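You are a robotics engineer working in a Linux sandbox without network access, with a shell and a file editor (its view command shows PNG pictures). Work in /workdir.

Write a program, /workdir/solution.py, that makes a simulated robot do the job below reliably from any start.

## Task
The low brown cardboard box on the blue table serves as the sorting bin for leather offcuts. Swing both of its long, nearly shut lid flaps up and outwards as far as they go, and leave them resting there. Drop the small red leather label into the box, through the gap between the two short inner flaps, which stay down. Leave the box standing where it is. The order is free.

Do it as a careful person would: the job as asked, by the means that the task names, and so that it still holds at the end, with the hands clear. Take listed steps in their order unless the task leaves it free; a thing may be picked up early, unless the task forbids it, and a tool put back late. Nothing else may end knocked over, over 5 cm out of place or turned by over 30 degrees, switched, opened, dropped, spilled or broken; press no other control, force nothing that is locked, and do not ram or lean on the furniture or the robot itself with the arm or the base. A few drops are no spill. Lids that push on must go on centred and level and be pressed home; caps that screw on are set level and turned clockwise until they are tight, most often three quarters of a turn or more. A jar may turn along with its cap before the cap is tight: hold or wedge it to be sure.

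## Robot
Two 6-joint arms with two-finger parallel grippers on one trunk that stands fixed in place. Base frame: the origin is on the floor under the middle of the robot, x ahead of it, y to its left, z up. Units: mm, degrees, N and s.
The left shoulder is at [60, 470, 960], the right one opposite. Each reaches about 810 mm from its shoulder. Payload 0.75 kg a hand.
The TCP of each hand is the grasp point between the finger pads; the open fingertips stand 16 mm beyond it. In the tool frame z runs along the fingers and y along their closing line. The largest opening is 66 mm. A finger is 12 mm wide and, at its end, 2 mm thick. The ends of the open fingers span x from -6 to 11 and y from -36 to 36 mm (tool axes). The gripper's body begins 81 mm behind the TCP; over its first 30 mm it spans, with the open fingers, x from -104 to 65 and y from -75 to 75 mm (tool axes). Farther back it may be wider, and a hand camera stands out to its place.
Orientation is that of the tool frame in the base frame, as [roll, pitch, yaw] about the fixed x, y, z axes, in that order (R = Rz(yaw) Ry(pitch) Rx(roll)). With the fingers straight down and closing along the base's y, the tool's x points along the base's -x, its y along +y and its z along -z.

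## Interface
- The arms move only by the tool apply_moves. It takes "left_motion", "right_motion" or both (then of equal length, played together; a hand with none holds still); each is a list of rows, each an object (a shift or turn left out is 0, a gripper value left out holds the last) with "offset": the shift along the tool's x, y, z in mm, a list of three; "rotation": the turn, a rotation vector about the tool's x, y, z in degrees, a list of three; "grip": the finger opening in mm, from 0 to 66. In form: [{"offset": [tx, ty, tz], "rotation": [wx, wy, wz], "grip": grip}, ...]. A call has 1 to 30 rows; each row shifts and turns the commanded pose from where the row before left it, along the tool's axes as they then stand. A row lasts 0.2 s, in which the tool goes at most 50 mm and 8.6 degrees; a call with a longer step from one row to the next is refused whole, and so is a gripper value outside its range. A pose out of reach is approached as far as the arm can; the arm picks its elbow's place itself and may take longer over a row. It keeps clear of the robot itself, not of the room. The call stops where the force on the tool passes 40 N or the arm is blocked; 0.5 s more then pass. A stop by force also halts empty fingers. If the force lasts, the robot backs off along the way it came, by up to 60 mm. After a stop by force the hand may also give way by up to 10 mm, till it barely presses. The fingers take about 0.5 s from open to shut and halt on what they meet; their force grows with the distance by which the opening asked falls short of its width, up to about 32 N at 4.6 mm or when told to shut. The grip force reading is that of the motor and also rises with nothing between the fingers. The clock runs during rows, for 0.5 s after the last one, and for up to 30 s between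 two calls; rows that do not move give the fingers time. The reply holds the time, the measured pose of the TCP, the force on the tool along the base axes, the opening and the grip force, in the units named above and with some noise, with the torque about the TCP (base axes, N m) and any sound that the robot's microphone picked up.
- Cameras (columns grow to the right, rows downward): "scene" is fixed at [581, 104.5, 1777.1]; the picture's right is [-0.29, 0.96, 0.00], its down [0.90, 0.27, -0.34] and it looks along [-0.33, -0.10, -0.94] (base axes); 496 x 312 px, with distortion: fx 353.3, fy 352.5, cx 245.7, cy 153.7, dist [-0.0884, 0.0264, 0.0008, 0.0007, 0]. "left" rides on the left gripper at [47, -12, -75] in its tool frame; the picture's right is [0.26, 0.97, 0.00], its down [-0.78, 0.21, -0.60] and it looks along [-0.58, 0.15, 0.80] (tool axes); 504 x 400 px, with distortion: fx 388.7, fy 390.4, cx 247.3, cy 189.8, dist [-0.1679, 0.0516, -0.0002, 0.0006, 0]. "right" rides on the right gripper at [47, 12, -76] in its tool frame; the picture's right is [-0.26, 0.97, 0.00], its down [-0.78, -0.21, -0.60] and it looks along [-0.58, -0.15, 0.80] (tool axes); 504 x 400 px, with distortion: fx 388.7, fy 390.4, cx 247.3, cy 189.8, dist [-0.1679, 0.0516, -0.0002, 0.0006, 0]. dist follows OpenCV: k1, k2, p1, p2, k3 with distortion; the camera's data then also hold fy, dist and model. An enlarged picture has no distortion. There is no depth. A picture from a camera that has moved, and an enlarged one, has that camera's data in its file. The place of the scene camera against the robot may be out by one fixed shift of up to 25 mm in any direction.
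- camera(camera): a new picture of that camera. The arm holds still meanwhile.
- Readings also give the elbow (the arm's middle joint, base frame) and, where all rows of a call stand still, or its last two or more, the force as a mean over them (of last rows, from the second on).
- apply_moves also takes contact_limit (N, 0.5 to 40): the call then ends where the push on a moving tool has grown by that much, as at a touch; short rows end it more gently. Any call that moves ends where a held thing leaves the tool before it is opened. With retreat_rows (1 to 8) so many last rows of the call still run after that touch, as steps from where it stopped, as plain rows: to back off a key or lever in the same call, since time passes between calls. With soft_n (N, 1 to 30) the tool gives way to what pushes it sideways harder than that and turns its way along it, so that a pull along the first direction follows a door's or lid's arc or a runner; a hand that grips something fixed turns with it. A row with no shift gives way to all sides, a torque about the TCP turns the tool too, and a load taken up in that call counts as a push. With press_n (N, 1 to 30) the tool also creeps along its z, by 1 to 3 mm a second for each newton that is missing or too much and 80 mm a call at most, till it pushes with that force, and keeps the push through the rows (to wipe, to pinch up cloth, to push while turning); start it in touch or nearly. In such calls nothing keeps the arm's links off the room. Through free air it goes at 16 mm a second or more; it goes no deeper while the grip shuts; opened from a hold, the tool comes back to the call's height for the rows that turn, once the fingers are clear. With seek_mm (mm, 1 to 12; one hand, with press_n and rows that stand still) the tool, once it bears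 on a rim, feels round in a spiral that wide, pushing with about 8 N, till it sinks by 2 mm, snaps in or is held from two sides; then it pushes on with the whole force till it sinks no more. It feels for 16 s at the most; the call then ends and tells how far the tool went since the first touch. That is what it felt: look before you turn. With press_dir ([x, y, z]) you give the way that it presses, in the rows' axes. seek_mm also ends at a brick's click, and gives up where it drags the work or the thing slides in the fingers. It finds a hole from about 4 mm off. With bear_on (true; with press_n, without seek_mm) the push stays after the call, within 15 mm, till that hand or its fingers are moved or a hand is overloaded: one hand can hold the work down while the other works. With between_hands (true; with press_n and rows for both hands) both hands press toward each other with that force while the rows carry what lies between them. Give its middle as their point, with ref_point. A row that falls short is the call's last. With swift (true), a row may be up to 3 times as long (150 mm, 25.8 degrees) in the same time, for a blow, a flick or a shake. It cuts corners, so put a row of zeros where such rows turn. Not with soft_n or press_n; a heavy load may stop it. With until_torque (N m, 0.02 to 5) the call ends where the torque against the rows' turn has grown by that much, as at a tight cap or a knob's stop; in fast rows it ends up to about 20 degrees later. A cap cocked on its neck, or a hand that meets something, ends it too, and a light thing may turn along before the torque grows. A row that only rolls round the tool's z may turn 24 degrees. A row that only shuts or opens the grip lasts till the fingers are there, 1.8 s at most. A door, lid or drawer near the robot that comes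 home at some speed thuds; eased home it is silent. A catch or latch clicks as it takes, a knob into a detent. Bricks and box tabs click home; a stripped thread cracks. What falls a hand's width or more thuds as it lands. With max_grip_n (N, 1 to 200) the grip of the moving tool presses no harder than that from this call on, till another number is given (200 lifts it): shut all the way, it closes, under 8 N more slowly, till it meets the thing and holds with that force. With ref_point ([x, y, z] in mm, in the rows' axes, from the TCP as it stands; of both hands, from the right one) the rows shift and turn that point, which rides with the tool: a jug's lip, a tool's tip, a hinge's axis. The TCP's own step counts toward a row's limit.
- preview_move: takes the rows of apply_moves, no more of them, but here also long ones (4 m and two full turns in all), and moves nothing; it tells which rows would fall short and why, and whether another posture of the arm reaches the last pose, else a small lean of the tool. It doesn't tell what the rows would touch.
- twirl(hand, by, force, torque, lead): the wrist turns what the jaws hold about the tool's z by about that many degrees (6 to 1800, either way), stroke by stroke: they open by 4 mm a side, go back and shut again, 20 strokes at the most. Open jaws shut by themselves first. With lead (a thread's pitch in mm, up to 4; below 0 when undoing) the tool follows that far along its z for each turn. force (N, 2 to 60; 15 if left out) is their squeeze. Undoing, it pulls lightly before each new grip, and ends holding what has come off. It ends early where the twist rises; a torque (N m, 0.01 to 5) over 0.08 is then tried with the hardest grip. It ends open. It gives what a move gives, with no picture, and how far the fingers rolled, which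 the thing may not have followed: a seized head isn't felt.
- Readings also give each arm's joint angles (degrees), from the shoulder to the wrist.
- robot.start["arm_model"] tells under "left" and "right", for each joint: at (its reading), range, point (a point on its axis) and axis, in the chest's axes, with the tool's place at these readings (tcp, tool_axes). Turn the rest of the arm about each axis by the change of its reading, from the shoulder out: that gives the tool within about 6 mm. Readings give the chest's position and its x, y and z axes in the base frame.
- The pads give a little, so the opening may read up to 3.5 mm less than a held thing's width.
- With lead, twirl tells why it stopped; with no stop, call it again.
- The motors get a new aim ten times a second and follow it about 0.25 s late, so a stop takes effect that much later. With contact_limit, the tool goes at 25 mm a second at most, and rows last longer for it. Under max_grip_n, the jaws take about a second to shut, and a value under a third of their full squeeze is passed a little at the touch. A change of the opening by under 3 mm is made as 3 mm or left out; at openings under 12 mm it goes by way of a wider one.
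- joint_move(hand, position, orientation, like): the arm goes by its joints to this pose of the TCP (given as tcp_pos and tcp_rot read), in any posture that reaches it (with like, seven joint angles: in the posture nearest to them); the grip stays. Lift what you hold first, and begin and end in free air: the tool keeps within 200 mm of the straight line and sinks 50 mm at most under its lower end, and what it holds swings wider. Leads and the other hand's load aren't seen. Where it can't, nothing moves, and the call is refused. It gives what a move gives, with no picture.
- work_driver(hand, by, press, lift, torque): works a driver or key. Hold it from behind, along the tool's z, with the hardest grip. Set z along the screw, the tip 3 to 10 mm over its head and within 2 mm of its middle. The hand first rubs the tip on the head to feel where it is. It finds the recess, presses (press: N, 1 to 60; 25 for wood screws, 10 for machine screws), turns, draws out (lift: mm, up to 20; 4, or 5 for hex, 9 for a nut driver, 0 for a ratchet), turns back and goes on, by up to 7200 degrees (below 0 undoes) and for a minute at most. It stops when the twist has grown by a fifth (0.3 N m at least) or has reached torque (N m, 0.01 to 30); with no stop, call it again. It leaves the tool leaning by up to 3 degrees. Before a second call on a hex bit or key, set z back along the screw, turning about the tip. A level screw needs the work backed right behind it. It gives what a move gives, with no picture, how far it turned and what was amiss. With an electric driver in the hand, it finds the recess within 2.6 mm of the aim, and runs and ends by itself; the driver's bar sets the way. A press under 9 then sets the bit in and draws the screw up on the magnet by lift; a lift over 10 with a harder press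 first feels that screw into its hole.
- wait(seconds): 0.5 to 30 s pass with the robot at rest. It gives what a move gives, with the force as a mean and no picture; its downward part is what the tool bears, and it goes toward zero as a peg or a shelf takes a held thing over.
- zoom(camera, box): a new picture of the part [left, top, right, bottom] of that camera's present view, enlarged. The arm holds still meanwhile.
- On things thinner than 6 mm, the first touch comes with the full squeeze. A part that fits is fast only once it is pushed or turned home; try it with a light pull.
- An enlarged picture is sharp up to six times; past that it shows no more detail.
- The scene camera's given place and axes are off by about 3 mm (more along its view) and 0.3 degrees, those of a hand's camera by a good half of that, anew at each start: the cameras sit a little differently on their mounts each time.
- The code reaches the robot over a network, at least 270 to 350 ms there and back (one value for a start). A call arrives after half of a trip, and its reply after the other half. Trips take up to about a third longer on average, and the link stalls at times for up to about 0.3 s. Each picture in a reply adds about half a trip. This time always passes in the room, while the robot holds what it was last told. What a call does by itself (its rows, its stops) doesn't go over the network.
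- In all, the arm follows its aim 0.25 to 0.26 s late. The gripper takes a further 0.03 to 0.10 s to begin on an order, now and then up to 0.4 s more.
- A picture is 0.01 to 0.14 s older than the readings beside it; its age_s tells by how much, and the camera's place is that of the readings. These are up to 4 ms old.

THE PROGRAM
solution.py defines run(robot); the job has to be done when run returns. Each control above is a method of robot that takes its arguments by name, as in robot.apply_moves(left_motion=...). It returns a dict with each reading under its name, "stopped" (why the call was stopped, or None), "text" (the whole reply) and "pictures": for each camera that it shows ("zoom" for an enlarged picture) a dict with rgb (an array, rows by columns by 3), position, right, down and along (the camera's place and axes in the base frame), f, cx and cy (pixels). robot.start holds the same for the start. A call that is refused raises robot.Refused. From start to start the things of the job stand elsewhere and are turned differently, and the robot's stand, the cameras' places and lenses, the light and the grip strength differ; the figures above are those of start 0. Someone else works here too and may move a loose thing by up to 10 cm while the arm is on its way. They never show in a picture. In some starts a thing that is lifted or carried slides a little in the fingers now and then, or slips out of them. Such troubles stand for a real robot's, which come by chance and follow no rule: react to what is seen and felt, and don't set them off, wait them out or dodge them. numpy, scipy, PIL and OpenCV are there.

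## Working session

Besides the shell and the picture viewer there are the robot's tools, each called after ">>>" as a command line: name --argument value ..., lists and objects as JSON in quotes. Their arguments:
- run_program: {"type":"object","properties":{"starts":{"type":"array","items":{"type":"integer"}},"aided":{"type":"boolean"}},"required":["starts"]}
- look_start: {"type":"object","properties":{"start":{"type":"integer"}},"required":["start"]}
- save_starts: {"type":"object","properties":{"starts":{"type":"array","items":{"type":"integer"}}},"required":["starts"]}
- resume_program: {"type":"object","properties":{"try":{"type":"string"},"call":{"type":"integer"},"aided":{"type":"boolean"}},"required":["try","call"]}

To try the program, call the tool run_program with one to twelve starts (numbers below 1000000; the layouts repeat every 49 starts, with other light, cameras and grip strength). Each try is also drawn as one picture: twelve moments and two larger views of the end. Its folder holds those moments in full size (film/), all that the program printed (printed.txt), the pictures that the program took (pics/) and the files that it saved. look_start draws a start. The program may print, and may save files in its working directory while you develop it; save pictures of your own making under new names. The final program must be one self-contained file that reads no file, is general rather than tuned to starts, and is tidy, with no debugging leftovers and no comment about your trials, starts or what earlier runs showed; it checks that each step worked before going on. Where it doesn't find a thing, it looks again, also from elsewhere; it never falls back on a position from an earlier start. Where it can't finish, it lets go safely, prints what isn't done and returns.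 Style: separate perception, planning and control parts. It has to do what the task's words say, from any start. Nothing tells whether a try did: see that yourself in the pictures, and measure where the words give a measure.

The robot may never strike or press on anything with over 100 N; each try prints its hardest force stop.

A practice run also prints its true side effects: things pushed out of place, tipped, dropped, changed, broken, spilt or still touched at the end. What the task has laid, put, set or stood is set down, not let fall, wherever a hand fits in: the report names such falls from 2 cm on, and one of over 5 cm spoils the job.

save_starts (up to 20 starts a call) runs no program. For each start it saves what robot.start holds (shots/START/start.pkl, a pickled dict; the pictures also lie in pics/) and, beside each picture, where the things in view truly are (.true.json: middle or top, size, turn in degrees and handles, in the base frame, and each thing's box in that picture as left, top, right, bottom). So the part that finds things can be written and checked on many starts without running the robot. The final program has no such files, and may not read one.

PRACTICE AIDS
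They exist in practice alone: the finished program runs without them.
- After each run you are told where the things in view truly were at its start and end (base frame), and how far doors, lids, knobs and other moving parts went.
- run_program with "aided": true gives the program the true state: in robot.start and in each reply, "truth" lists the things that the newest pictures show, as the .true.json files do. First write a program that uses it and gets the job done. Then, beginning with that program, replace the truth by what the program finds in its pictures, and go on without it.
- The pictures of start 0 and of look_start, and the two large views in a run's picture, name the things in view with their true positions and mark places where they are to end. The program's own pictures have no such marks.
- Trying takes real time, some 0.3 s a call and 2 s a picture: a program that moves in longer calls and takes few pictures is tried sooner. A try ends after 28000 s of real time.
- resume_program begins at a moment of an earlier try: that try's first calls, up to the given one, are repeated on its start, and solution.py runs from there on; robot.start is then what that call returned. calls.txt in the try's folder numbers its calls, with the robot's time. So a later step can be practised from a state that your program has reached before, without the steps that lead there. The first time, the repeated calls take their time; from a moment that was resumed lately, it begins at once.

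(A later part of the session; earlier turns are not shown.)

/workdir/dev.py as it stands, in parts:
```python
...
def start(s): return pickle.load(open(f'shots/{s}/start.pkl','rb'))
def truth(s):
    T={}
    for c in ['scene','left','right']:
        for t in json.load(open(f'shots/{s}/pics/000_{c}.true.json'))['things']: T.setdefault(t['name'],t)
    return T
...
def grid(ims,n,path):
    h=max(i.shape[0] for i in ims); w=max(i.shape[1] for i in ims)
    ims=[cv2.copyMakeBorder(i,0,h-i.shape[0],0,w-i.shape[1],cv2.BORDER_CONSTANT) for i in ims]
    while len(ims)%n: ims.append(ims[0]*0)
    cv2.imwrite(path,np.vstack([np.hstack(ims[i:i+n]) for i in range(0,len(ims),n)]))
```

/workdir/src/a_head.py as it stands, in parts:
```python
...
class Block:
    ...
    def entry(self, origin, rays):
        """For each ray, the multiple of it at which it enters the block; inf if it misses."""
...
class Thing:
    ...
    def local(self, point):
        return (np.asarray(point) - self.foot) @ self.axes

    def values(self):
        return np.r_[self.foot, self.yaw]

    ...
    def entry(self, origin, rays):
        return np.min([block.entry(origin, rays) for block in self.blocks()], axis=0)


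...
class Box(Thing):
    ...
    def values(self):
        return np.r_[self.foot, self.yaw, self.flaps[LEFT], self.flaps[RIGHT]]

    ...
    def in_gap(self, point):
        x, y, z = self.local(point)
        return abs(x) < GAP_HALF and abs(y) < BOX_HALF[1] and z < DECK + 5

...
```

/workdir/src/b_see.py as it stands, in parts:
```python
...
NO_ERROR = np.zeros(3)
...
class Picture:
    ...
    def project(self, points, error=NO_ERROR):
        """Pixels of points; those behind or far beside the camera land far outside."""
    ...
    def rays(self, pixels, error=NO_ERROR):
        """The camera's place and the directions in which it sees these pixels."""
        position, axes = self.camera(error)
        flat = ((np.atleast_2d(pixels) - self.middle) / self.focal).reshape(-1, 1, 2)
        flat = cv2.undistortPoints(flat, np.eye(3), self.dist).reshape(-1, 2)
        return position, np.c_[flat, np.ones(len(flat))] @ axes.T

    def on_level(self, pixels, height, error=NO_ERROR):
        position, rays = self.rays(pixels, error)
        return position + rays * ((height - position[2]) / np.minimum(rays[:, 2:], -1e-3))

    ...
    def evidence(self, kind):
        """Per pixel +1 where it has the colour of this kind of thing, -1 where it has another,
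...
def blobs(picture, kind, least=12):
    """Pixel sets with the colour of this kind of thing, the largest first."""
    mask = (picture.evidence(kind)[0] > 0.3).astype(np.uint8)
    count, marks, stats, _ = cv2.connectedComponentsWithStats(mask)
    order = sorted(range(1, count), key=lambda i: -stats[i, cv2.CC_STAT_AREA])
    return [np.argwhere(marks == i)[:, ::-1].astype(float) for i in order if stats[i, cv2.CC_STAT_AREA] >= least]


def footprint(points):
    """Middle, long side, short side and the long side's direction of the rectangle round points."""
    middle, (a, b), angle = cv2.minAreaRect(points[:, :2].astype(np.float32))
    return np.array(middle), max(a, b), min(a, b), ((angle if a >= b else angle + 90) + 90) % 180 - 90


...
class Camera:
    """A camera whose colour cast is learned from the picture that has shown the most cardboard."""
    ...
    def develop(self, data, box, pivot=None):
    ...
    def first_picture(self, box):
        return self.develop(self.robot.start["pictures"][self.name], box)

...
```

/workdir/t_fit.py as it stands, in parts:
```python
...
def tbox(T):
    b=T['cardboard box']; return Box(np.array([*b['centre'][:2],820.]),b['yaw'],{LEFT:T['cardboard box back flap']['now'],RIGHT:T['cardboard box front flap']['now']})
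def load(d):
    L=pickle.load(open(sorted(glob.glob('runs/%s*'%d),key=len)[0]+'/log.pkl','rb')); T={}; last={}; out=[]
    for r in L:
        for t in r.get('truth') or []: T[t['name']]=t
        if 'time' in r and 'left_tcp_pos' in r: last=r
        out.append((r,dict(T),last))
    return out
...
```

>>> run_program --starts '[1,9,20,37]' --aided true

```text
start 1: the program ran to its end; ended at 1561 s after 517 calls; force stops 0; side effects: none; picture: runs/018_start1/film.png
truly, at the start (base frame, mm): cardboard box front flap middle [470.0, -53.0, 947.0], turned to -60.3 degrees (shut -90.0, open 60.0); cardboard box back flap middle [470.0, 86.0, 947.0], turned to -60.3 degrees (shut -90.0, open 60.0); red leather label middle [458.0, -293.0, 821.0], turned 8.0 degrees; cardboard box middle [470.0, 17.0, 866.0], turned 0.0 degrees; cardboard box left flap middle [379.0, 17.0, 912.0], turned to -90.0 degrees (shut -90.0, open 60.0); cardboard box right flap middle [561.0, 17.0, 912.0], turned to -90.0 degrees (shut -90.0, open 60.0)
truly, at the end (base frame, mm): cardboard box front flap middle [469.0, -51.0, 947.0], turned to -60.6 degrees (shut -90.0, open 60.0); cardboard box back flap middle [471.0, 193.0, 947.0], turned to 60.0 degrees (shut -90.0, open 60.0); red leather label middle [479.0, -193.0, 838.0], turned -76.0 degrees; cardboard box middle [469.0, 18.0, 866.0], turned 0.0 degrees; eraser middle [640.0, 507.0, 826.0], turned -55.0 degrees
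truly, parts that move: cardboard box front flap turns from -90 (shut) to 60 (open) degrees: -60.3 at the start, -60.6 to -60.3 on the way, -60.6 at the end; cardboard box back flap turns from -90 (shut) to 60 (open) degrees: -60.3 at the start, -60.3 to 60 on the way, 60 at the end; cardboard box left flap turns from -90 (shut) to 60 (open) degrees: -90 at the start, -90 to -90 on the way, -90 at the end; cardboard box right flap turns from -90 (shut) to 60 (open) degrees: -90 at the start, -90 to -90 on the way, -90 at the end; shavings box slides from 0 (shut) to 40 (open) mm: 0 at the start, 0 to 0 on the way, 0 at the end; silver binder clip arm turns from 0 (shut) to 30 (open) degrees: -0 at the start, -0 to -0 on the way, -0 at the end; black binder clip arm turns from 0 (shut) to 30 (open) degrees: -0 at the start, -0 to -0 on the way, -0 at the end; sharpener crank turns from 0 (shut) to 360 (open) degrees: 0 at the start, 0 to 0 on the way, 0 at the end
Setback: the label is not where it was.
Setback: the right arm stopped early: stopped in row 14 (right hand): the held thing left the tool; the commanded pose is now the measured one.
Setback: injected slip.
Setback: the label is not where it was.
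Setback: the label is not where it was.
Setback: the label is not where it was.
Setback: the label is not where it was.
Setback: injected slip.
Setback: the right arm stopped early: stopped in row 8 (right hand): the held thing left the tool; the commanded pose is now the measured one.
Setback: injected slip.
Setback: the label is not where it was.
Setback: the label is not where it was.
Setback: the label is not where it was.
Setback: the label is not where it was.
Setback: the label is not where it was.
Setback: the label is not where it was.
Setback: the label is not where it was.
Setback: the label is not where it was.
Not done: the right flap is not fully open; the label has not been seen in the box.

start 9: the program ran to its end; ended at 579 s after 280 calls; force stops 0; side effects: none; picture: runs/018_start9/film.png
truly, at the start (base frame, mm): cardboard box front flap middle [520.0, -88.0, 947.0], turned to -60.3 degrees (shut -90.0, open 60.0); cardboard box back flap middle [520.0, 50.0, 947.0], turned to -60.3 degrees (shut -90.0, open 60.0); red leather label middle [499.0, -196.0, 821.0], turned -31.0 degrees; cardboard box middle [520.0, -19.0, 866.0], turned 0.0 degrees; cardboard box left flap middle [429.0, -19.0, 912.0], turned to -90.0 degrees (shut -90.0, open 60.0); cardboard box right flap middle [611.0, -19.0, 912.0], turned to -90.0 degrees (shut -90.0, open 60.0)
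truly, at the end (base frame, mm): cardboard box front flap middle [519.0, -195.0, 947.0], turned to 60.0 degrees (shut -90.0, open 60.0); cardboard box back flap middle [520.0, 153.0, 947.0], turned to 60.0 degrees (shut -90.0, open 60.0); red leather label middle [545.0, 55.0, 827.0], turned 17.0 degrees; cardboard box middle [520.0, -21.0, 866.0], turned 0.0 degrees
truly, parts that move: cardboard box front flap turns from -90 (shut) to 60 (open) degrees: -60.3 at the start, -65.8 to 60 on the way, 60 at the end; cardboard box back flap turns from -90 (shut) to 60 (open) degrees: -60.3 at the start, -60.3 to 60 on the way, 60 at the end; cardboard box left flap turns from -90 (shut) to 60 (open) degrees: -90 at the start, -90 to -90 on the way, -90 at the end; cardboard box right flap turns from -90 (shut) to 60 (open) degrees: -90 at the start, -90 to -90 on the way, -90 at the end; silver binder clip arm turns from 0 (shut) to 30 (open) degrees: -0 at the start, -0 to -0 on the way, -0 at the end; shavings box slides from 0 (shut) to 40 (open) mm: 0 at the start, 0 to 0 on the way, 0 at the end; black binder clip arm turns from 0 (shut) to 30 (open) degrees: -0 at the start, -0 to -0 on the way, -0 at the end; sharpener crank turns from 0 (shut) to 360 (open) degrees: 0 at the start, 0 to 0 on the way, 0 at the end
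Setback: the label is not where it was.
Setback: injected slip.
Setback: injected slip.
Setback: injected slip.
Setback: injected slip.
Setback: injected slip.
Both flaps are open and the label is in the box.

start 20: the program ran to its end; ended at 416 s after 224 calls; force stops 0; side effects: none; picture: runs/018_start20/film.png
truly, at the start (base frame, mm): cardboard box front flap middle [520.0, -237.0, 947.0], turned to -60.3 degrees (shut -90.0, open 60.0); cardboard box back flap middle [520.0, -99.0, 947.0], turned to -60.3 degrees (shut -90.0, open 60.0); red leather label middle [485.0, -384.0, 821.0], turned -85.0 degrees; cardboard box middle [520.0, -168.0, 866.0], turned 0.0 degrees; cardboard box left flap middle [429.0, -168.0, 912.0], turned to -90.0 degrees (shut -90.0, open 60.0); cardboard box right flap middle [611.0, -168.0, 912.0], turned to -90.0 degrees (shut -90.0, open 60.0); red pattern weight middle [676.0, 646.0, 847.0], turned -90.0 degrees
truly, at the end (base frame, mm): cardboard box front flap middle [519.0, -343.0, 947.0], turned to 60.0 degrees (shut -90.0, open 60.0); cardboard box back flap middle [520.0, 5.0, 947.0], turned to 60.0 degrees (shut -90.0, open 60.0); red leather label middle [520.0, -109.0, 827.0], turned -89.0 degrees; cardboard box middle [519.0, -169.0, 866.0], turned 0.0 degrees; cardboard box left flap middle [428.0, -169.0, 913.0], turned to -90.0 degrees (shut -90.0, open 60.0)
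truly, parts that move: cardboard box front flap turns from -90 (shut) to 60 (open) degrees: -60.3 at the start, -62.7 to 60 on the way, 60 at the end; cardboard box back flap turns from -90 (shut) to 60 (open) degrees: -60.3 at the start, -60.3 to 60 on the way, 60 at the end; cardboard box left flap turns from -90 (shut) to 60 (open) degrees: -90 at the start, -90 to -90 on the way, -90 at the end; cardboard box right flap turns from -90 (shut) to 60 (open) degrees: -90 at the start, -90 to -90 on the way, -90 at the end; shavings box slides from 0 (shut) to 40 (open) mm: 0 at the start, 0 to 0 on the way, 0 at the end; silver binder clip arm turns from 0 (shut) to 30 (open) degrees: -0 at the start, -0 to -0 on the way, -0 at the end
Setback: injected slip.
Setback: injected slip.
Setback: injected slip.
Setback: the right arm stopped early: stopped in row 23 (right hand): the held thing left the tool; the commanded pose is now the measured one.
Setback: injected slip.
Both flaps are open and the label is in the box.

start 37: the program ran to its end; ended at 920 s after 373 calls; force stops 0; side effects: none; picture: runs/018_start37/film.png
truly, at the start (base frame, mm): cardboard box front flap middle [470.0, -224.0, 947.0], turned to -60.3 degrees (shut -90.0, open 60.0); cardboard box back flap middle [470.0, -85.0, 947.0], turned to -60.3 degrees (shut -90.0, open 60.0); red leather label middle [433.0, -322.0, 821.0], turned 19.0 degrees; cardboard box middle [470.0, -154.0, 866.0], turned 0.0 degrees; cardboard box left flap middle [379.0, -154.0, 912.0], turned to -90.0 degrees (shut -90.0, open 60.0); cardboard box right flap middle [561.0, -154.0, 912.0], turned to -90.0 degrees (shut -90.0, open 60.0); eraser middle [640.0, 336.0, 826.0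], turned -55.0 degrees; red pattern weight middle [627.0, 645.0, 847.0], turned -90.0 degrees
truly, at the end (base frame, mm): cardboard box front flap middle [468.0, -328.0, 947.0], turned to 60.0 degrees (shut -90.0, open 60.0); cardboard box back flap middle [470.0, 21.0, 947.0], turned to 60.0 degrees (shut -90.0, open 60.0); red leather label middle [470.0, -80.0, 827.0], turned 92.0 degrees; cardboard box middle [469.0, -154.0, 866.0], turned 0.0 degrees; red pattern weight middle [627.0, 645.0, 847.0], turned -90.0 degrees; cardboard box left flap middle [378.0, -153.0, 912.0], turned to -90.0 degrees (shut -90.0, open 60.0); pattern sheet middle [366.0, 814.0, 820.0], its own corners [[343.0, 1043.0, 820.0], [216.0, 642.0, 816.0], [382.0, 588.0, 820.0], [523.0, 984.0, 820.0]], 100% lying open
truly, parts that move: cardboard box front flap turns from -90 (shut) to 60 (open) degrees: -60.3 at the start, -65.9 to 60 on the way, 60 at the end; cardboard box back flap turns from -90 (shut) to 60 (open) degrees: -60.3 at the start, -60.3 to 60 on the way, 60 at the end; cardboard box left flap turns from -90 (shut) to 60 (open) degrees: -90 at the start, -90 to -90 on the way, -90 at the end; cardboard box right flap turns from -90 (shut) to 60 (open) degrees: -90 at the start, -90 to -90 on the way, -90 at the end; silver binder clip arm turns from 0 (shut) to 30 (open) degrees: -0 at the start, -0 to -0 on the way, -0 at the end; shavings box slides from 0 (shut) to 40 (open) mm: 0 at the start, 0 to 0 on the way, 0 at the end
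Setback: injected slip.
Setback: injected slip.
Setback: injected slip.
Setback: injected slip.
Setback: the label is not where it was.
Setback: the label is not where it was.
Setback: injected slip.
Both flaps are open and the label is in the box.
```

```bash
cd /workdir && python rep.py 018 | cut -c1-130 | grep -v "reach the gap"
```

```text
== runs/018_start1
      [6] TRUE moved [-12 -310 1] yaw 8.0 tilt 0 seen 12.0
   left flap right Swing[1 -115 20 0 64 45]
   left flap right Swing[1 -115 28 0 64 30]
      [28] drift 1.83 135 || box [469 18 866] 0.0 t0 L 60.0 R -60.5
   get at right Grasp[0 0]
   [39] !! deliver_label the label is not where it was || box [469 18 866] 0.0 t0 L 60.0 R -60.5 lab [382 -264 821] 9.0 t0
      [41] TRUE moved [-87 -282 1] yaw 9.0 tilt 0 seen 1.0
      [60] grip (0,) 35.3 
   [66] !! deliver_label the right arm stopped early: stopped in row 14 (right hand): the held thing left the tool; the commanded 
      [68] TRUE moved [-94 -172 1] yaw -26.0 tilt 0 seen 2.0
   get at right Grasp[270 -20]
      [85] grip (0,) 53.2 
      [88] INJECT at [-76.4 -164.5 130.2]
   [93] !! deliver_label injected slip || box [469 18 866] 0.0 t0 L 60.0 R -60.5 lab [391 -147 821] -25.0 t0
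      [95] TRUE moved [-78 -165 1] yaw -25.0 tilt 0 seen 2.0
   get at right Drag[135 20 240 7.1 -120.2 0 ]
   [105] !! drag_label the label is not where it was || box [469 18 866] 0.0 t0 L 60.0 R -60.5 lab [391 -147 821] -25.0 t0
   [117] !! drag_label the label is not where it was || box [469 18 866] 0.0 t0 L 60.0 R -60.5 lab [391 -147 821] -25.0 t0
   get at right Drag[135 20 240 7.3 -120 0 ]
   [129] !! drag_label the label is not where it was || box [469 18 866] 0.0 t0 L 60.0 R -60.5 lab [391 -147 821] -25.0 t0
   get at right Drag[135 20 240 7.2 -120.2 0 ]
   [141] !! drag_label the label is not where it was || box [469 18 866] 0.0 t0 L 60.0 R -60.5 lab [391 -147 821] -25.0 t0
      [162] done look_for_label True  [400 -262 821] -26.0 t0
      [163] done drag_label None  [400 -262 821] -26.0 t0
      [165] TRUE moved [-69 -280 1] yaw -26.0 tilt 0 seen 2.0
   get at right Grasp[180 0]
      [181] grip (0,) 35.3 
      [185] INJECT at [6 -159.8 197.2]
   [190] !! deliver_label injected slip || box [469 18 866] 0.0 t0 L 60.0 R -60.5 lab [470 -150 821] -135.0 t0
      [192] TRUE moved [1 -168 1] yaw -135.0 tilt 0 seen 2.0
   get at right Drag[45 20 210 -0.7 -117.3 0 ]
      [212] done look_for_label True  [473 -255 821] -135.0 t0
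      [213] done drag_label None  [473 -255 821] -135.0 t0
      [215] TRUE moved [4 -273 1] yaw -135.0 tilt 0 seen 1.0
   get at right Grasp[0 0]
      [231] grip (0,) 35.3 
   [233] !! move the right arm stopped early: stopped in row 8 (right hand): the held thing left the tool; the commanded pose is n
   [235] !! deliver_label the right arm stopped early: stopped in row 8 (right hand): the held thing left the tool; the commanded 
      [237] TRUE moved [-23 -288 1] yaw -135.0 tilt 0 seen 1.0
   get at right Grasp[0 0]
      [253] grip (0,) 35.3 
      [256] INJECT at [-7.8 -111.2 206.6]
   [261] !! deliver_label injected slip || box [469 18 866] 0.0 t0 L 60.0 R -60.6 lab [479 -193 838] -76.0 t90
      [263] TRUE moved [10 -211 18] yaw -76.0 tilt 90 seen False
      [265] done look_for_label False  [479 -193 838] -76.0 t90
      [268] done look_for_label False  [479 -193 838] -76.0 t90
      [271] done look_for_label False  [479 -193 838] -76.0 t90
      [274] done look_for_label False  [479 -193 838] -76.0 t90
      [278] done look_for_label False  [479 -193 838] -76.0 t90
      [282] done look_for_label True  [479 -193 838] -76.0 t90
   get at right Grasp[0 0]
   [290] !! deliver_label the label is not where it was || box [469 18 866] 0.0 t0 L 60.0 R -60.6 lab [479 -193 838] -76.0 t90
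      [294] done look_for_label False  [479 -193 838] -76.0 t90
      [297] done look_for_label False  [479 -193 838] -76.0 t90
      [300] done look_for_label False  [479 -193 838] -76.0 t90
      [303] done look_for_label False  [479 -193 838] -76.0 t90
      [307] done look_for_label False  [479 -193 838] -76.0 t90
      [311] done look_for_label True  [479 -193 838] -76.0 t90
   [319] !! deliver_label the label is not where it was || box [469 18 866] 0.0 t0 L 60.0 R -60.6 lab [479 -193 838] -76.0 t90
      [323] done look_for_label False  [479 -193 838] -76.0 t90
      [326] done look_for_label False  [479 -193 838] -76.0 t90
      [329] done look_for_label False  [479 -193 838] -76.0 t90
      [332] done look_for_label False  [479 -193 838] -76.0 t90
      [336] done look_for_label False  [479 -193 838] -76.0 t90
      [340] done look_for_label True  [479 -193 838] -76.0 t90
   [348] !! deliver_label the label is not where it was || box [469 18 866] 0.0 t0 L 60.0 R -60.6 lab [479 -193 838] -76.0 t90
      [352] done look_for_label False  [479 -193 838] -76.0 t90
      [355] done look_for_label False  [479 -193 838] -76.0 t90
      [358] done look_for_label False  [479 -193 838] -76.0 t90
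      [361] done look_for_label False  [479 -193 838] -76.0 t90
      [365] done look_for_label False  [479 -193 838] -76.0 t90
      [369] done look_for_label True  [479 -193 838] -76.0 t90
   [377] !! deliver_label the label is not where it was || box [469 18 866] 0.0 t0 L 60.0 R -60.6 lab [479 -193 838] -76.0 t90
      [381] done look_for_label False  [479 -193 838] -76.0 t90
      [384] done look_for_label False  [479 -193 838] -76.0 t90
      [387] done look_for_label False  [479 -193 838] -76.0 t90
      [390] done look_for_label False  [479 -193 838] -76.0 t90
      [394] done look_for_label False  [479 -193 838] -76.0 t90
      [398] done look_for_label True  [479 -193 838] -76.0 t90
   [406] !! deliver_label the label is not where it was || box [469 18 866] 0.0 t0 L 60.0 R -60.6 lab [479 -193 838] -76.0 t90
      [410] done look_for_label False  [479 -193 838] -76.0 t90
      [413] done look_for_label False  [479 -193 838] -76.0 t90
      [416] done look_for_label False  [479 -193 838] -76.0 t90
      [419] done look_for_label False  [479 -193 838] -76.0 t90
      [423] done look_for_label False  [479 -193 838] -76.0 t90
      [427] done look_for_label True  [479 -193 838] -76.0 t90
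   [435] !! deliver_label the label is not where it was || box [469 18 866] 0.0 t0 L 60.0 R -60.6 lab [479 -193 838] -76.0 t90
      [439] done look_for_label False  [479 -193 838] -76.0 t90
      [442] done look_for_label False  [479 -193 838] -76.0 t90
      [445] done look_for_label False  [479 -193 838] -76.0 t90
      [448] done look_for_label False  [479 -193 838] -76.0 t90
      [452] done look_for_label False  [479 -193 838] -76.0 t90
      [456] done look_for_label True  [479 -193 838] -76.0 t90
   [464] !! deliver_label the label is not where it was || box [469 18 866] 0.0 t0 L 60.0 R -60.6 lab [479 -193 838] -76.0 t90
      [468] done look_for_label False  [479 -193 838] -76.0 t90
      [471] done look_for_label False  [479 -193 838] -76.0 t90
      [474] done look_for_label False  [479 -193 838] -76.0 t90
      [477] done look_for_label False  [479 -193 838] -76.0 t90
      [481] done look_for_label False  [479 -193 838] -76.0 t90
      [485] done look_for_label True  [479 -193 838] -76.0 t90
   [493] !! deliver_label the label is not where it was || box [469 18 866] 0.0 t0 L 60.0 R -60.6 lab [479 -193 838] -76.0 t90
      [497] done look_for_label False  [479 -193 838] -76.0 t90
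      [500] done look_for_label False  [479 -193 838] -76.0 t90
      [503] done look_for_label False  [479 -193 838] -76.0 t90
      [506] done look_for_label False  [479 -193 838] -76.0 t90
      [510] done look_for_label False  [479 -193 838] -76.0 t90
      [514] done look_for_label True  [479 -193 838] -76.0 t90
== runs/018_start20
      [6] TRUE moved [-35 -216 1] yaw -85.0 tilt 0 seen 15.0
   left flap right Swing[1 -40 20 0 40 30]
   left flap right Swing[1 -40 20 0 64 0]
      [34] drift 0.99 113 || box [520 -167 866] 0.0 t0 L 60.0 R -60.6
   get at right Grasp[0 0]
      [55] grip (0,) 35.5 
      [58] INJECT at [7 -55.6 197 ]
   [63] !! deliver_label injected slip || box [520 -167 866] 0.0 t0 L 60.0 R -61.3 lab [585 -354 821] -150.0 t0
      [65] TRUE moved [65 -187 1] yaw -150.0 tilt 0 seen 1.0
   get at right Grasp[270 -15]
      [81] grip (0,) 53.4 
      [84] INJECT at [54.8 -143.3 224.1]
   [89] !! deliver_label injected slip || box [520 -167 866] 0.0 t0 L 60.0 R -61.3 lab [546 -351 821] 10.0 t180
      [91] TRUE moved [26 -184 1] yaw 10.0 tilt 180 seen 2.0
   get at right Grasp[90 20]
      [108] grip (0,) 53.2 
      [111] INJECT at [31.5 -137 175.8]
   [116] !! deliver_label injected slip || box [520 -167 866] 0.0 t0 L 60.0 R -61.3 lab [555 -326 821] 45.0 t180
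      [118] TRUE moved [35 -159 1] yaw 45.0 tilt 180 seen 3.0
   get at right Grasp[0 40]
      [134] grip (0,) 35.3 
   [140] !! deliver_label the right arm stopped early: stopped in row 23 (right hand): the held thing left the tool; the commanded
      [142] TRUE moved [41 -181 1] yaw 30.0 tilt 0 seen 1.0
   get at right Grasp[90 20]
      [158] grip (0,) 53.4 
      [161] INJECT at [28.6 -52.4 214.9]
   [166] !! deliver_label injected slip || box [520 -167 866] 0.0 t0 L 60.0 R -62.7 lab [527 -341 821] -117.0 t180
      [168] TRUE moved [7 -174 1] yaw -117.0 tilt 180 seen 1.0
   get at right Grasp[180 -20]
      [185] grip (0,) 35.3 
      [195] done look_for_label True  [521 -107 827] -89.0 t180
      [198] TRUE moved [1 60 7] yaw -89.0 tilt 180 seen False
   right flap right Swing[-1 -40 20 12 25 0]
      [220] drift 2.37 153 || box [520 -168 868] 0.0 t1 L 60.0 R 60.0
== runs/018_start37
      [6] TRUE moved [-37 -168 1] yaw 19.0 tilt 0 seen 8.0
   left flap right Swing[1 -40 20 0 52 0]
      [28] drift 2.64 147 || box [470 -153 867] 0.0 t1 L 60.0 R -60.5
   get at right Grasp[90 25]
      [47] grip (0,) 53.4 
      [50] INJECT at [-3.3 -17.9 234.1]
   [56] !! deliver_label injected slip || box [469 -153 866] 0.0 t0 L 60.0 R -62.4 lab [373 -356 821] 131.0 t180
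      [58] TRUE moved [-96 -203 1] yaw 131.0 tilt 180 seen 3.0
   get at right Grasp[0 -5]
      [74] grip (0,) 35.4 
      [77] INJECT at [-35 -62.6 190.6]
   [82] !! deliver_label injected slip || box [469 -153 866] 0.0 t0 L 60.0 R -62.7 lab [456 -313 821] 92.0 t0
      [84] TRUE moved [-13 -160 1] yaw 92.0 tilt 0 seen 12.0
   get at right Grasp[90 25]
   get at right Grasp[180 25]
      [105] grip (0,) 35.4 
      [109] INJECT at [28.9 -45.4 211.6]
   [114] !! deliver_label injected slip || box [469 -153 866] 0.0 t0 L 60.0 R -64.9 lab [424 -316 821] 109.0 t180
      [116] TRUE moved [-45 -163 1] yaw 109.0 tilt 180 seen 9.0
   get at right Grasp[0 -25]
      [132] grip (0,) 35.4 
      [135] INJECT at [-2.9 -84 188.2]
   [140] !! deliver_label injected slip || box [469 -153 866] 0.0 t0 L 60.0 R -65.1 lab [559 -302 821] 8.0 t0
      [142] TRUE moved [90 -149 1] yaw 8.0 tilt 0 seen False
      [144] done look_for_label False  [559 -302 821] 8.0 t0
      [147] done look_for_label False  [559 -302 821] 8.0 t0
      [151] done look_for_label False  [559 -302 821] 8.0 t0
      [155] done look_for_label False  [559 -302 821] 8.0 t0
      [159] done look_for_label False  [559 -302 821] 8.0 t0
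      [163] done look_for_label False  [559 -302 821] 8.0 t0
      [166] done look_for_label True  [559 -302 821] 8.0 t0
   get at right Drag[90 30 90 -58 -148.3 0 ]
   [178] !! drag_label the label is not where it was || box [469 -153 866] 0.0 t0 L 60.0 R -65.1 lab [559 -302 821] 8.0 t0
      [182] done look_for_label False  [559 -302 821] 8.0 t0
      [185] done look_for_label False  [559 -302 821] 8.0 t0
      [189] done look_for_label False  [559 -302 821] 8.0 t0
      [193] done look_for_label False  [559 -302 821] 8.0 t0
      [197] done look_for_label False  [559 -302 821] 8.0 t0
      [201] done look_for_label False  [559 -302 821] 8.0 t0
      [204] done look_for_label True  [559 -302 821] 8.0 t0
   get at right Drag[90 30 120 -58.8 -146.7 0 ]
   [216] !! drag_label the label is not where it was || box [469 -153 866] 0.0 t0 L 60.0 R -65.1 lab [559 -302 821] 8.0 t0
      [220] done look_for_label False  [559 -302 821] 8.0 t0
      [223] done look_for_label False  [559 -302 821] 8.0 t0
      [227] done look_for_label False  [559 -302 821] 8.0 t0
      [231] done look_for_label False  [559 -302 821] 8.0 t0
      [235] done look_for_label False  [559 -302 821] 8.0 t0
      [239] done look_for_label False  [559 -302 821] 8.0 t0
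      [242] done look_for_label True  [559 -302 821] 8.0 t0
   get at right Drag[75 30 60 -59.1 -146.2 0 ]
      [262] done look_for_label True  [503 -439 821] 6.0 t0
      [263] done drag_label None  [503 -439 821] 6.0 t0
      [265] TRUE moved [34 -286 1] yaw 6.0 tilt 0 seen 10.0
   get at right Grasp[0 0]
      [280] grip (0,) 35.4 
      [283] INJECT at [34.3 -65.5 203.2]
   [288] !! deliver_label injected slip || box [469 -153 866] 0.0 t0 L 60.0 R -65.9 lab [515 -305 821] -91.0 t0
      [290] TRUE moved [46 -152 1] yaw -91.0 tilt 0 seen False
      [292] done look_for_label False  [515 -305 821] -91.0 t0
      [295] done look_for_label False  [515 -305 821] -91.0 t0
      [299] done look_for_label False  [515 -305 821] -91.0 t0
      [303] done look_for_label False  [515 -305 821] -91.0 t0
      [307] done look_for_label False  [515 -305 821] -91.0 t0
      [311] done look_for_label False  [515 -305 821] -91.0 t0
      [314] done look_for_label True  [515 -305 821] -91.0 t0
   get at right Grasp[0 30]
      [332] grip (0,) 35.4 
      [344] done look_for_label True  [470 -79 827] 92.0 t0
      [347] TRUE moved [1 74 7] yaw 92.0 tilt 0 seen False
   right flap right Swing[-1 -40 28 12 25 0]
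      [369] drift 1.62 165 || box [469 -153 868] 0.0 t1 L 60.0 R 60.0
== runs/018_start9
      [6] TRUE moved [-21 -177 1] yaw -31.0 tilt 0 seen 13.0
   left flap right Swing[1 -115 20 0 64 45]
   left flap right Swing[1 -115 20 12 64 45]
      [31] drift 2.14 155 || box [520 -18 868] 0.0 t1 L 60.0 R -60.6
   get at right Grasp[270 -20]
   [42] !! deliver_label the label is not where it was || box [520 -19 866] 0.0 t0 L 60.0 R -60.6 lab [428 -216 821] -31.0 t0
      [44] TRUE moved [-92 -197 1] yaw -31.0 tilt 0 seen 5.0
   get at right Grasp[270 -5]
      [61] grip (0,) 53.4 
      [64] INJECT at [-42.6 -82.8 223.6]
   [69] !! deliver_label injected slip || box [520 -19 866] 0.0 t0 L 60.0 R -61.5 lab [612 -199 821] 176.0 t180
      [71] TRUE moved [92 -180 1] yaw 176.0 tilt 180 seen 5.0
   get at right Drag[60 20 0 -52.4 -104.3 0 ]
      [87] done look_for_label True  [585 -253 821] 177.0 t180
      [88] done drag_label None  [585 -253 821] 177.0 t180
      [90] TRUE moved [65 -234 1] yaw 177.0 tilt 180 seen 6.0
   get at right Grasp[0 0]
      [107] grip (0,) 35.4 
      [110] INJECT at [8 -28.6 218.5]
   [115] !! deliver_label injected slip || box [520 -19 866] 0.0 t0 L 60.0 R -64.4 lab [592 -182 821] 51.0 t0
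      [117] TRUE moved [72 -163 1] yaw 51.0 tilt 0 seen 4.0
   get at right Grasp[180 -35]
      [134] grip (0,) 35.4 
      [137] INJECT at [52.5 -81.6 199.8]
   [142] !! deliver_label injected slip || box [520 -19 866] 0.0 t0 L 60.0 R -64.5 lab [609 -179 821] 7.0 t180
      [144] TRUE moved [89 -160 1] yaw 7.0 tilt 180 seen 5.0
   get at right Drag[60 20 0 -49.3 -124.5 0 ]
      [161] done look_for_label True  [563 -295 821] 10.0 t180
      [162] done drag_label None  [563 -295 821] 10.0 t180
      [164] TRUE moved [43 -276 1] yaw 10.0 tilt 180 seen 6.0
   get at right Grasp[0 0]
      [181] grip (0,) 35.4 
      [184] INJECT at [5.1 -165.1 205.5]
   [189] !! deliver_label injected slip || box [520 -19 866] 0.0 t0 L 60.0 R -64.5 lab [528 -194 821] -33.0 t180
      [191] TRUE moved [8 -175 1] yaw -33.0 tilt 180 seen 5.0
   get at right Grasp[270 -20]
      [208] grip (0,) 53.4 
      [211] INJECT at [19.9 -55.5 221.7]
   [216] !! deliver_label injected slip || box [520 -18 866] 0.0 t0 L 60.0 R -65.8 lab [521 -180 821] 6.0 t180
      [218] TRUE moved [1 -162 1] yaw 6.0 tilt 180 seen 5.0
   get at right Grasp[90 25]
      [234] grip (0,) 53.4 
      [244] done look_for_label False  [546 58 827] 17.0 t180
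      [247] TRUE moved [26 76 7] yaw 17.0 tilt 180 seen False
      [250] done look_for_label True  [546 58 827] 17.0 t180
   right flap right Swing[-1 -90 28 50 25 0]
   right flap right Swing[-1 -90 28 50 10 0]
      [276] drift 0.80 141 || box [520 -20 868] 0.0 t1 L 60.0 R 60.0
```

```bash
cd /workdir && cat > t_red.py <<'EOF'
from t_fit import *
def cands(pic,box,err=NO_ERROR,least=12):
    for px in blobs(pic,Label,least)[:8]:
        eye,(ray,)=pic.rays(px.mean(axis=0),err); d=box.entry(eye,ray); h=eye[2]+d*ray[2] if np.isfinite(d) else box.foot[2]
        m,l,w,y=footprint(pic.on_level(px,h+2,err)); yield np.r_[m,h],l,w,len(px)
class R: pass
seen={}
for s in list(range(60)):
    st=start(s); T=truth(s); b=tbox(T); r=R(); r.start=st
    for n in ('scene','left','right'):
        pic=Camera(r,n).first_picture(b)
        for p,l,w,k in cands(pic,b):
            if np.linalg.norm(p[:2]-T['red leather label']['centre'][:2])>60 and np.linalg.norm(p-b.foot)<620: print('start',s,n,b.local(p).round(),'%.0fx%.0f'%(l,w),k)
N=0
for d in sorted(glob.glob('runs/01[3-9]*')):
    L=load(d[5:]); r=R(); r.start=L[0][0]; C={n:Camera(r,n) for n in ('scene','left','right')}; b=tbox(L[0][1]); [c.first_picture(b) for c in C.values()]
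    for i,(q,T,last) in enumerate(L[1:],1):
        if q['call'][0]!='camera': continue
        n=q['call'][1]['camera']; b=tbox(T); pic=C[n].develop(q['pictures'][n],b); N+=1; lab=np.array(T['red leather label']['centre'])
        for p,l,w,k in cands(pic,b):
            off=np.linalg.norm(pic.project(p)[0]-pic.project(lab)[0])*np.linalg.norm(lab-pic.position)/pic.focal[0]
            if off>60 and np.linalg.norm(p-b.foot)<620: seen.setdefault((d[5:],n,tuple((b.local(p)/60).round().astype(int)*60)),[]).append((i,int(l),int(w),k))
print(N)
for k,v in list(seen.items())[:40]: print(k[0],k[1],np.array(k[2]),len(v),v[:2])
EOF
python t_red.py 2>&1 | cut -c1-150 | tail -60
```

```text
start 22 left [33. -9. 94.] 33x4 77
start 23 left [462. 355.   0.] 70x8 78
start 24 scene [537. 280.   0.] 73x7 42
start 24 left [462. 213.   0.] 65x11 63
start 25 left [463. 401.   0.] 80x11 71
start 26 left [514. 287.   0.] 87x10 81
start 29 left [441. 392.   0.] 15x7 17
start 29 right [  34. -301.    0.] 64x40 821
start 36 scene [513. 346.   0.] 75x8 48
start 36 left [526. 310.   0.] 84x10 89
start 36 left [452. 314.   0.] 15x7 14
start 39 left [471. 305.   0.] 106x10 157
start 42 left [469. 312.   0.] 73x10 70
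start 43 left [  4. -18.  94.] 56x21 365
start 43 left [ -8. -40.  94.] 30x12 107
start 43 left [  7. -33.  94.] 10x8 32
start 43 left [-17. -33.  94.] 7x3 19
start 43 left [581. 179.   0.] 26x7 19
start 43 left [-51. -17. 160.] 5x2 12
start 46 left [499. 341.   0.] 84x11 149
start 46 left [432. 349.   0.] 22x8 27
start 47 left [538. 251.   0.] 133x14 200
start 48 left [433. 369.   0.] 104x11 77
start 50 scene [537. 280.   0.] 74x6 39
start 50 left [476. 257.   0.] 69x10 72
start 51 left [488. 353.   0.] 77x12 79
start 54 scene [513. 229.   0.] 75x10 46
start 56 scene [510. 284.   0.] 40x5 13
start 56 left [465. 298.   0.] 116x10 91
start 56 left [-56.  22. 158.] 12x5 50
start 56 left [-72.  21. 158.] 9x3 21
start 56 left [-41.  22. 158.] 5x3 18
start 57 scene [502. 250.   0.] 78x8 75
start 57 left [441. 202.   0.] 70x10 72
start 58 left [404. 268.   0.] 94x10 87
start 59 left [388. 369.   0.] 64x10 79
783
013_start57 scene [480 240   0] 12 [(5, 78, 8, 75), (8, 78, 8, 75)]
013_start57 left [420 240   0] 2 [(9, 110, 11, 94), (13, 100, 10, 123)]
013_start57 left [420 180   0] 1 [(11, 103, 10, 122)]
013_start57 right [-240    0    0] 1 [(60, 66, 11, 188)]
013_start97 left [420 360   0] 2 [(11, 87, 11, 93), (16, 93, 13, 88)]
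014_start97 left [420 360   0] 2 [(11, 77, 12, 87), (14, 84, 13, 84)]
015_start1 right [  0   0 120] 2 [(9, 46, 5, 150), (11, 7, 1, 19)]
015_start1 right [480 240   0] 2 [(11, 133, 12, 135), (13, 131, 10, 136)]
015_start1 scene [540 300   0] 5 [(31, 34, 5, 12), (34, 34, 5, 12)]
016_start13 right [ 60 120 120] 1 [(52, 6, 3, 16)]
016_start13 right [-120    0  180] 2 [(52, 4, 0, 14), (53, 3, 0, 12)]
018_start1 right [  0   0 120] 2 [(9, 28, 4, 81), (9, 18, 3, 41)]
018_start1 right [480 240   0] 2 [(11, 134, 9, 123), (13, 135, 10, 122)]
018_start1 scene [540 300   0] 50 [(31, 34, 5, 12), (34, 34, 5, 12)]
018_start1 right [-240 -240    0] 1 [(168, 6, 5, 38)]
018_start1 right [-180 -240    0] 2 [(170, 26, 21, 689), (172, 39, 18, 1505)]
018_start1 left [480 300   0] 18 [(268, 115, 11, 162), (274, 87, 10, 88)]
018_start20 right [420 240   0] 2 [(94, 27, 21, 41), (110, 54, 17, 84)]
018_start37 right [-180 -180    0] 2 [(35, 31, 22, 938), (49, 26, 9, 323)]
018_start37 right [480 360   0] 1 [(350, 89, 11, 89)]
018_start37 right [420 360   0] 1 [(350, 14, 7, 12)]
018_start9 right [480 360   0] 1 [(11, 60, 13, 80)]
018_start9 right [480 300   0] 2 [(13, 25, 11, 29), (244, 115, 14, 168)]
```

```bash
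cd /workdir && cat > t_red2.py <<'EOF'
from t_fit import *
class R: pass
ims=[]
def add(pic):
    im=np.clip(pic.rgb*pic.gains,0,255)[...,::-1].astype(np.uint8).copy(); m=(pic.evidence(Label)[0]>0.3).astype(np.uint8)
    cv2.drawContours(im,cv2.findContours(m,cv2.RETR_LIST,cv2.CHAIN_APPROX_NONE)[0],-1,(0,255,0),1); ims.append(im)
    r,g,b=cv2.split(cv2.GaussianBlur(pic.rgb,(0,0),.8)*pic.gains); t=r+g+b+15
    for px in blobs(pic,Label,60)[:4]:
        i=px[:,1].astype(int),px[:,0].astype(int); print('  ',len(ims),px.mean(0).round(),len(px),'rgb',np.array([np.median(c[i]) for c in (r,g,b)]).round(),'rosy %.3f warm %.3f'%(np.median(((r-2*g+b)/2/t)[i]),np.median(((r-b)/t)[i])))
for s,n in ((43,'left'),(56,'left')):
    r=R(); r.start=start(s); add(Camera(r,n).first_picture(tbox(truth(s))))
for d,k in (('018_start1',172),('018_start37',35),('013_start57',60),('018_start1',286)):
    L=load(d); r=R(); r.start=L[0][0]; C=Camera(r,'right'); C.first_picture(tbox(L[0][1]))
    for i,(q,T,last) in enumerate(L[1:k+4],1):
        if q['call'][0]=='camera' and 'right' in q['pictures']:
            pic=C.develop(q['pictures']['right'],tbox(T))
            if i>=k: break
    add(pic)
grid(ims,3,'tmp/a.png')
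EOF
python t_red2.py
```

```text
   1 [114. 228.] 365 rgb [21.  6.  3.] rosy 0.130 warm 0.411
   1 [493. 324.] 229 rgb [151. 107. 112.] rosy 0.064 warm 0.100
   1 [ 87. 213.] 107 rgb [17.  6.  2.] rosy 0.104 warm 0.397
   2 [284. 379.] 91 rgb [182. 111. 120.] rosy 0.089 warm 0.127
   3 [248.  99.] 21489 rgb [175.  97.  93.] rosy 0.100 warm 0.219
   3 [373. 335.] 1505 rgb [162.  63.  43.] rosy 0.134 warm 0.420
   4 [221. 115.] 4259 rgb [114.  58.  57.] rosy 0.111 warm 0.234
   4 [486.  63.] 938 rgb [115.  46.  31.] rosy 0.141 warm 0.430
   5 [258. 110.] 5727 rgb [146.  78.  76.] rosy 0.104 warm 0.224
   5 [378. 395.] 188 rgb [177.  89. 101.] rosy 0.130 warm 0.191
   6 [223. 141.] 1908 rgb [126.  66.  65.] rosy 0.109 warm 0.232
```

View /workdir/tmp/a.png

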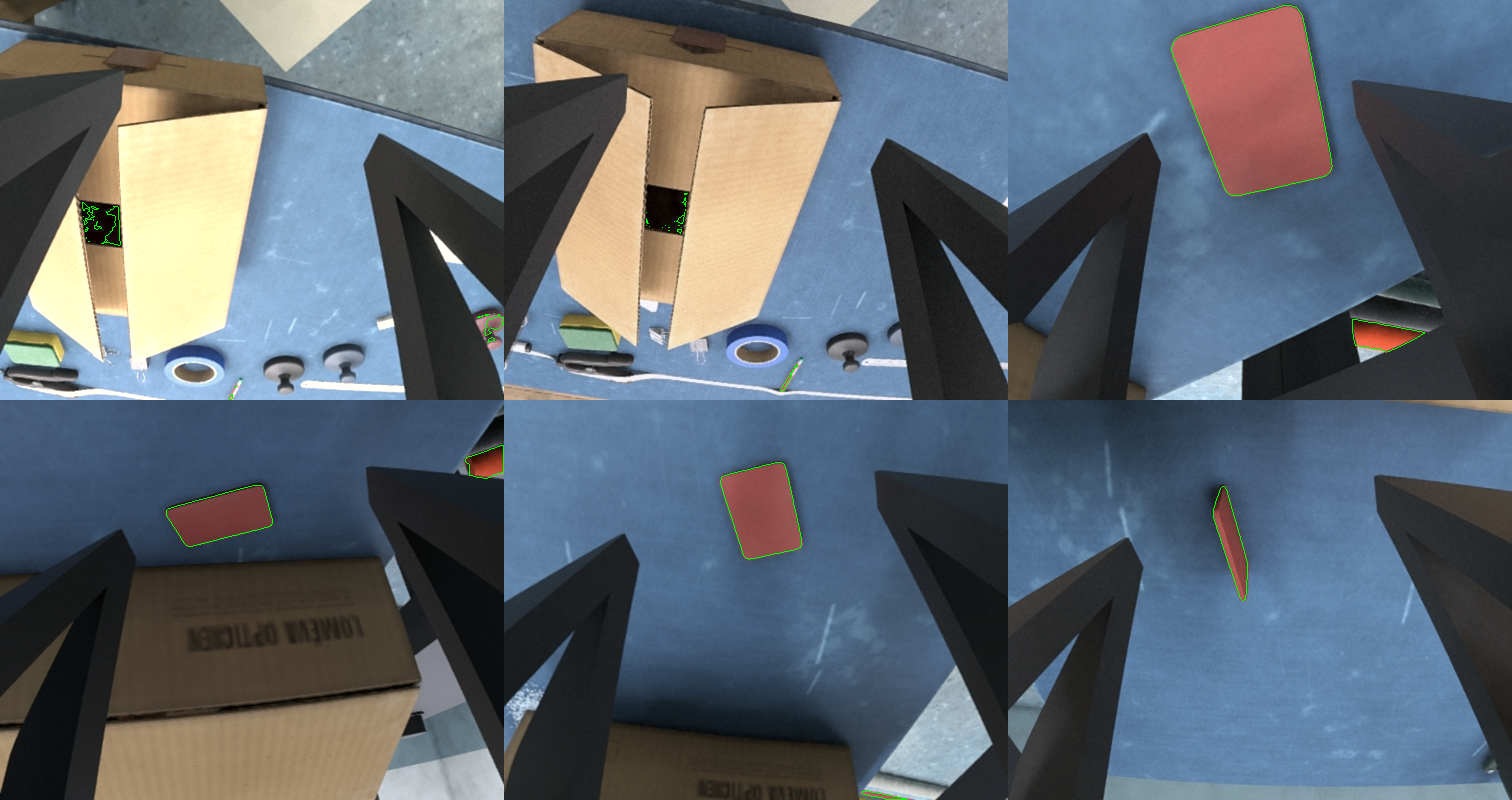

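```bash
cd /workdir && cat > t_red3.py <<'EOF'
from t_fit import *
class R: pass
rows={}; ims=[]
def look(pic,b,lab,tag):
    r,g,bl=cv2.split(cv2.GaussianBlur(pic.rgb,(0,0),.8)*pic.gains)
    for px in blobs(pic,Label,40)[:8]:
        eye,(ray,)=pic.rays(px.mean(axis=0)); d=b.entry(eye,ray); h=eye[2]+d*ray[2] if np.isfinite(d) else b.foot[2]
        m,l,w,y=footprint(pic.on_level(px,h+2)); p=np.r_[m,h]
        if np.linalg.norm(p-b.foot)>520: continue
        off=np.linalg.norm(px.mean(0)-pic.project(lab)[0])*np.linalg.norm(lab-pic.position)/pic.focal[0]
        inside=np.abs(b.local(lab)[:2]).max()<120 and lab[2]<860
        i=px[:,1].astype(int),px[:,0].astype(int); c=np.array([np.median(q[i]) for q in (r,g,bl)])
        kind=('true' if off<45 else 'false')+(' gap' if b.in_gap(p) else ' out')+(' (in)' if inside else '')+(' scene' if tag[1]=='scene' else ' hand')
        rows.setdefault(kind,[]).append((*c,(c[1]-c[2])/(c[0]-c[1]),len(px),l,w))
        if kind=='true gap (in) hand' and len(ims)<12 and tag[0] not in [t for t,_ in ims]:
            ims.append((tag[0],cv2.resize(np.clip(pic.rgb*pic.gains,0,255)[...,::-1].astype(np.uint8),None,fx=.6,fy=.6)))
for s in range(60):
    r=R(); r.start=start(s); T=truth(s)
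    for n in ('scene','left','right'): look(Camera(r,n).first_picture(tbox(T)),tbox(T),np.array(T['red leather label']['centre']),(s,n))
for d in sorted(glob.glob('runs/01[0-9]*')):
    try: L=load(d[5:])
    except Exception: continue
    r=R(); r.start=L[0][0]; C={n:Camera(r,n) for n in ('scene','left','right')}; b=tbox(L[0][1]); [c.first_picture(b) for c in C.values()]
    for i,(q,T,last) in enumerate(L[1:300],1):
        if q['call'][0]!='camera': continue
        n=q['call'][1]['camera']; b=tbox(T); look(C[n].develop(q['pictures'][n],b),b,np.array(T['red leather label']['centre']),(d,n))
np.set_printoptions(precision=2)
for k,v in sorted(rows.items()):
    v=np.array(v); print(k,len(v),'R',np.percentile(v[:,0],[0,5,50,100]).round(),'hue',np.percentile(v[:,3],[0,2,50,98,100]),'px',np.percentile(v[:,4],[0,50,100]).round(),'len',np.percentile(v[:,5],[0,50,100]).round())
grid([i for _,i in ims],4,'tmp/a.png')
EOF
python t_red3.py
```

```text
false gap hand 5 R [17. 18. 20. 24.] hue [0.23 0.23 0.27 0.39 0.4 ] px [ 41. 107. 365.] len [18. 30. 56.]
false out hand 20 R [ 22.  22. 147. 195.] hue [-0.23 -0.22 -0.11  0.34  0.35] px [  41.  108. 1505.] len [ 12.  59. 111.]
true gap (in) hand 46 R [ 18.  19.  22. 103.] hue [0.03 0.03 0.13 0.18 0.2 ] px [  41.  446. 6625.] len [ 6. 21. 44.]
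true gap (in) scene 32 R [21. 21. 25. 91.] hue [0.06 0.07 0.12 0.19 0.19] px [ 52. 133. 202.] len [27. 38. 50.]
true gap hand 10 R [ 54.  58.  94. 143.] hue [0.04 0.04 0.07 0.15 0.15] px [18036. 26012. 29215.] len [ 59.  76. 126.]
true gap scene 6 R [ 66.  67.  74. 119.] hue [0.02 0.03 0.1  0.16 0.17] px [ 46. 137. 237.] len [25. 52. 66.]
true out (in) hand 2 R [19. 19. 19. 20.] hue [0.16 0.16 0.21 0.25 0.25] px [134. 140. 147.] len [15. 16. 17.]
true out hand 384 R [ 43.  95. 142. 253.] hue [-0.05 -0.01  0.03  0.07  0.23] px [   48. 11017. 28763.] len [   8.   55. 1130.]
true out scene 272 R [ 91. 116. 138. 206.] hue [-0.03 -0.02  0.02  0.06  0.1 ] px [ 45. 199. 260.] len [25. 52. 55.]
```

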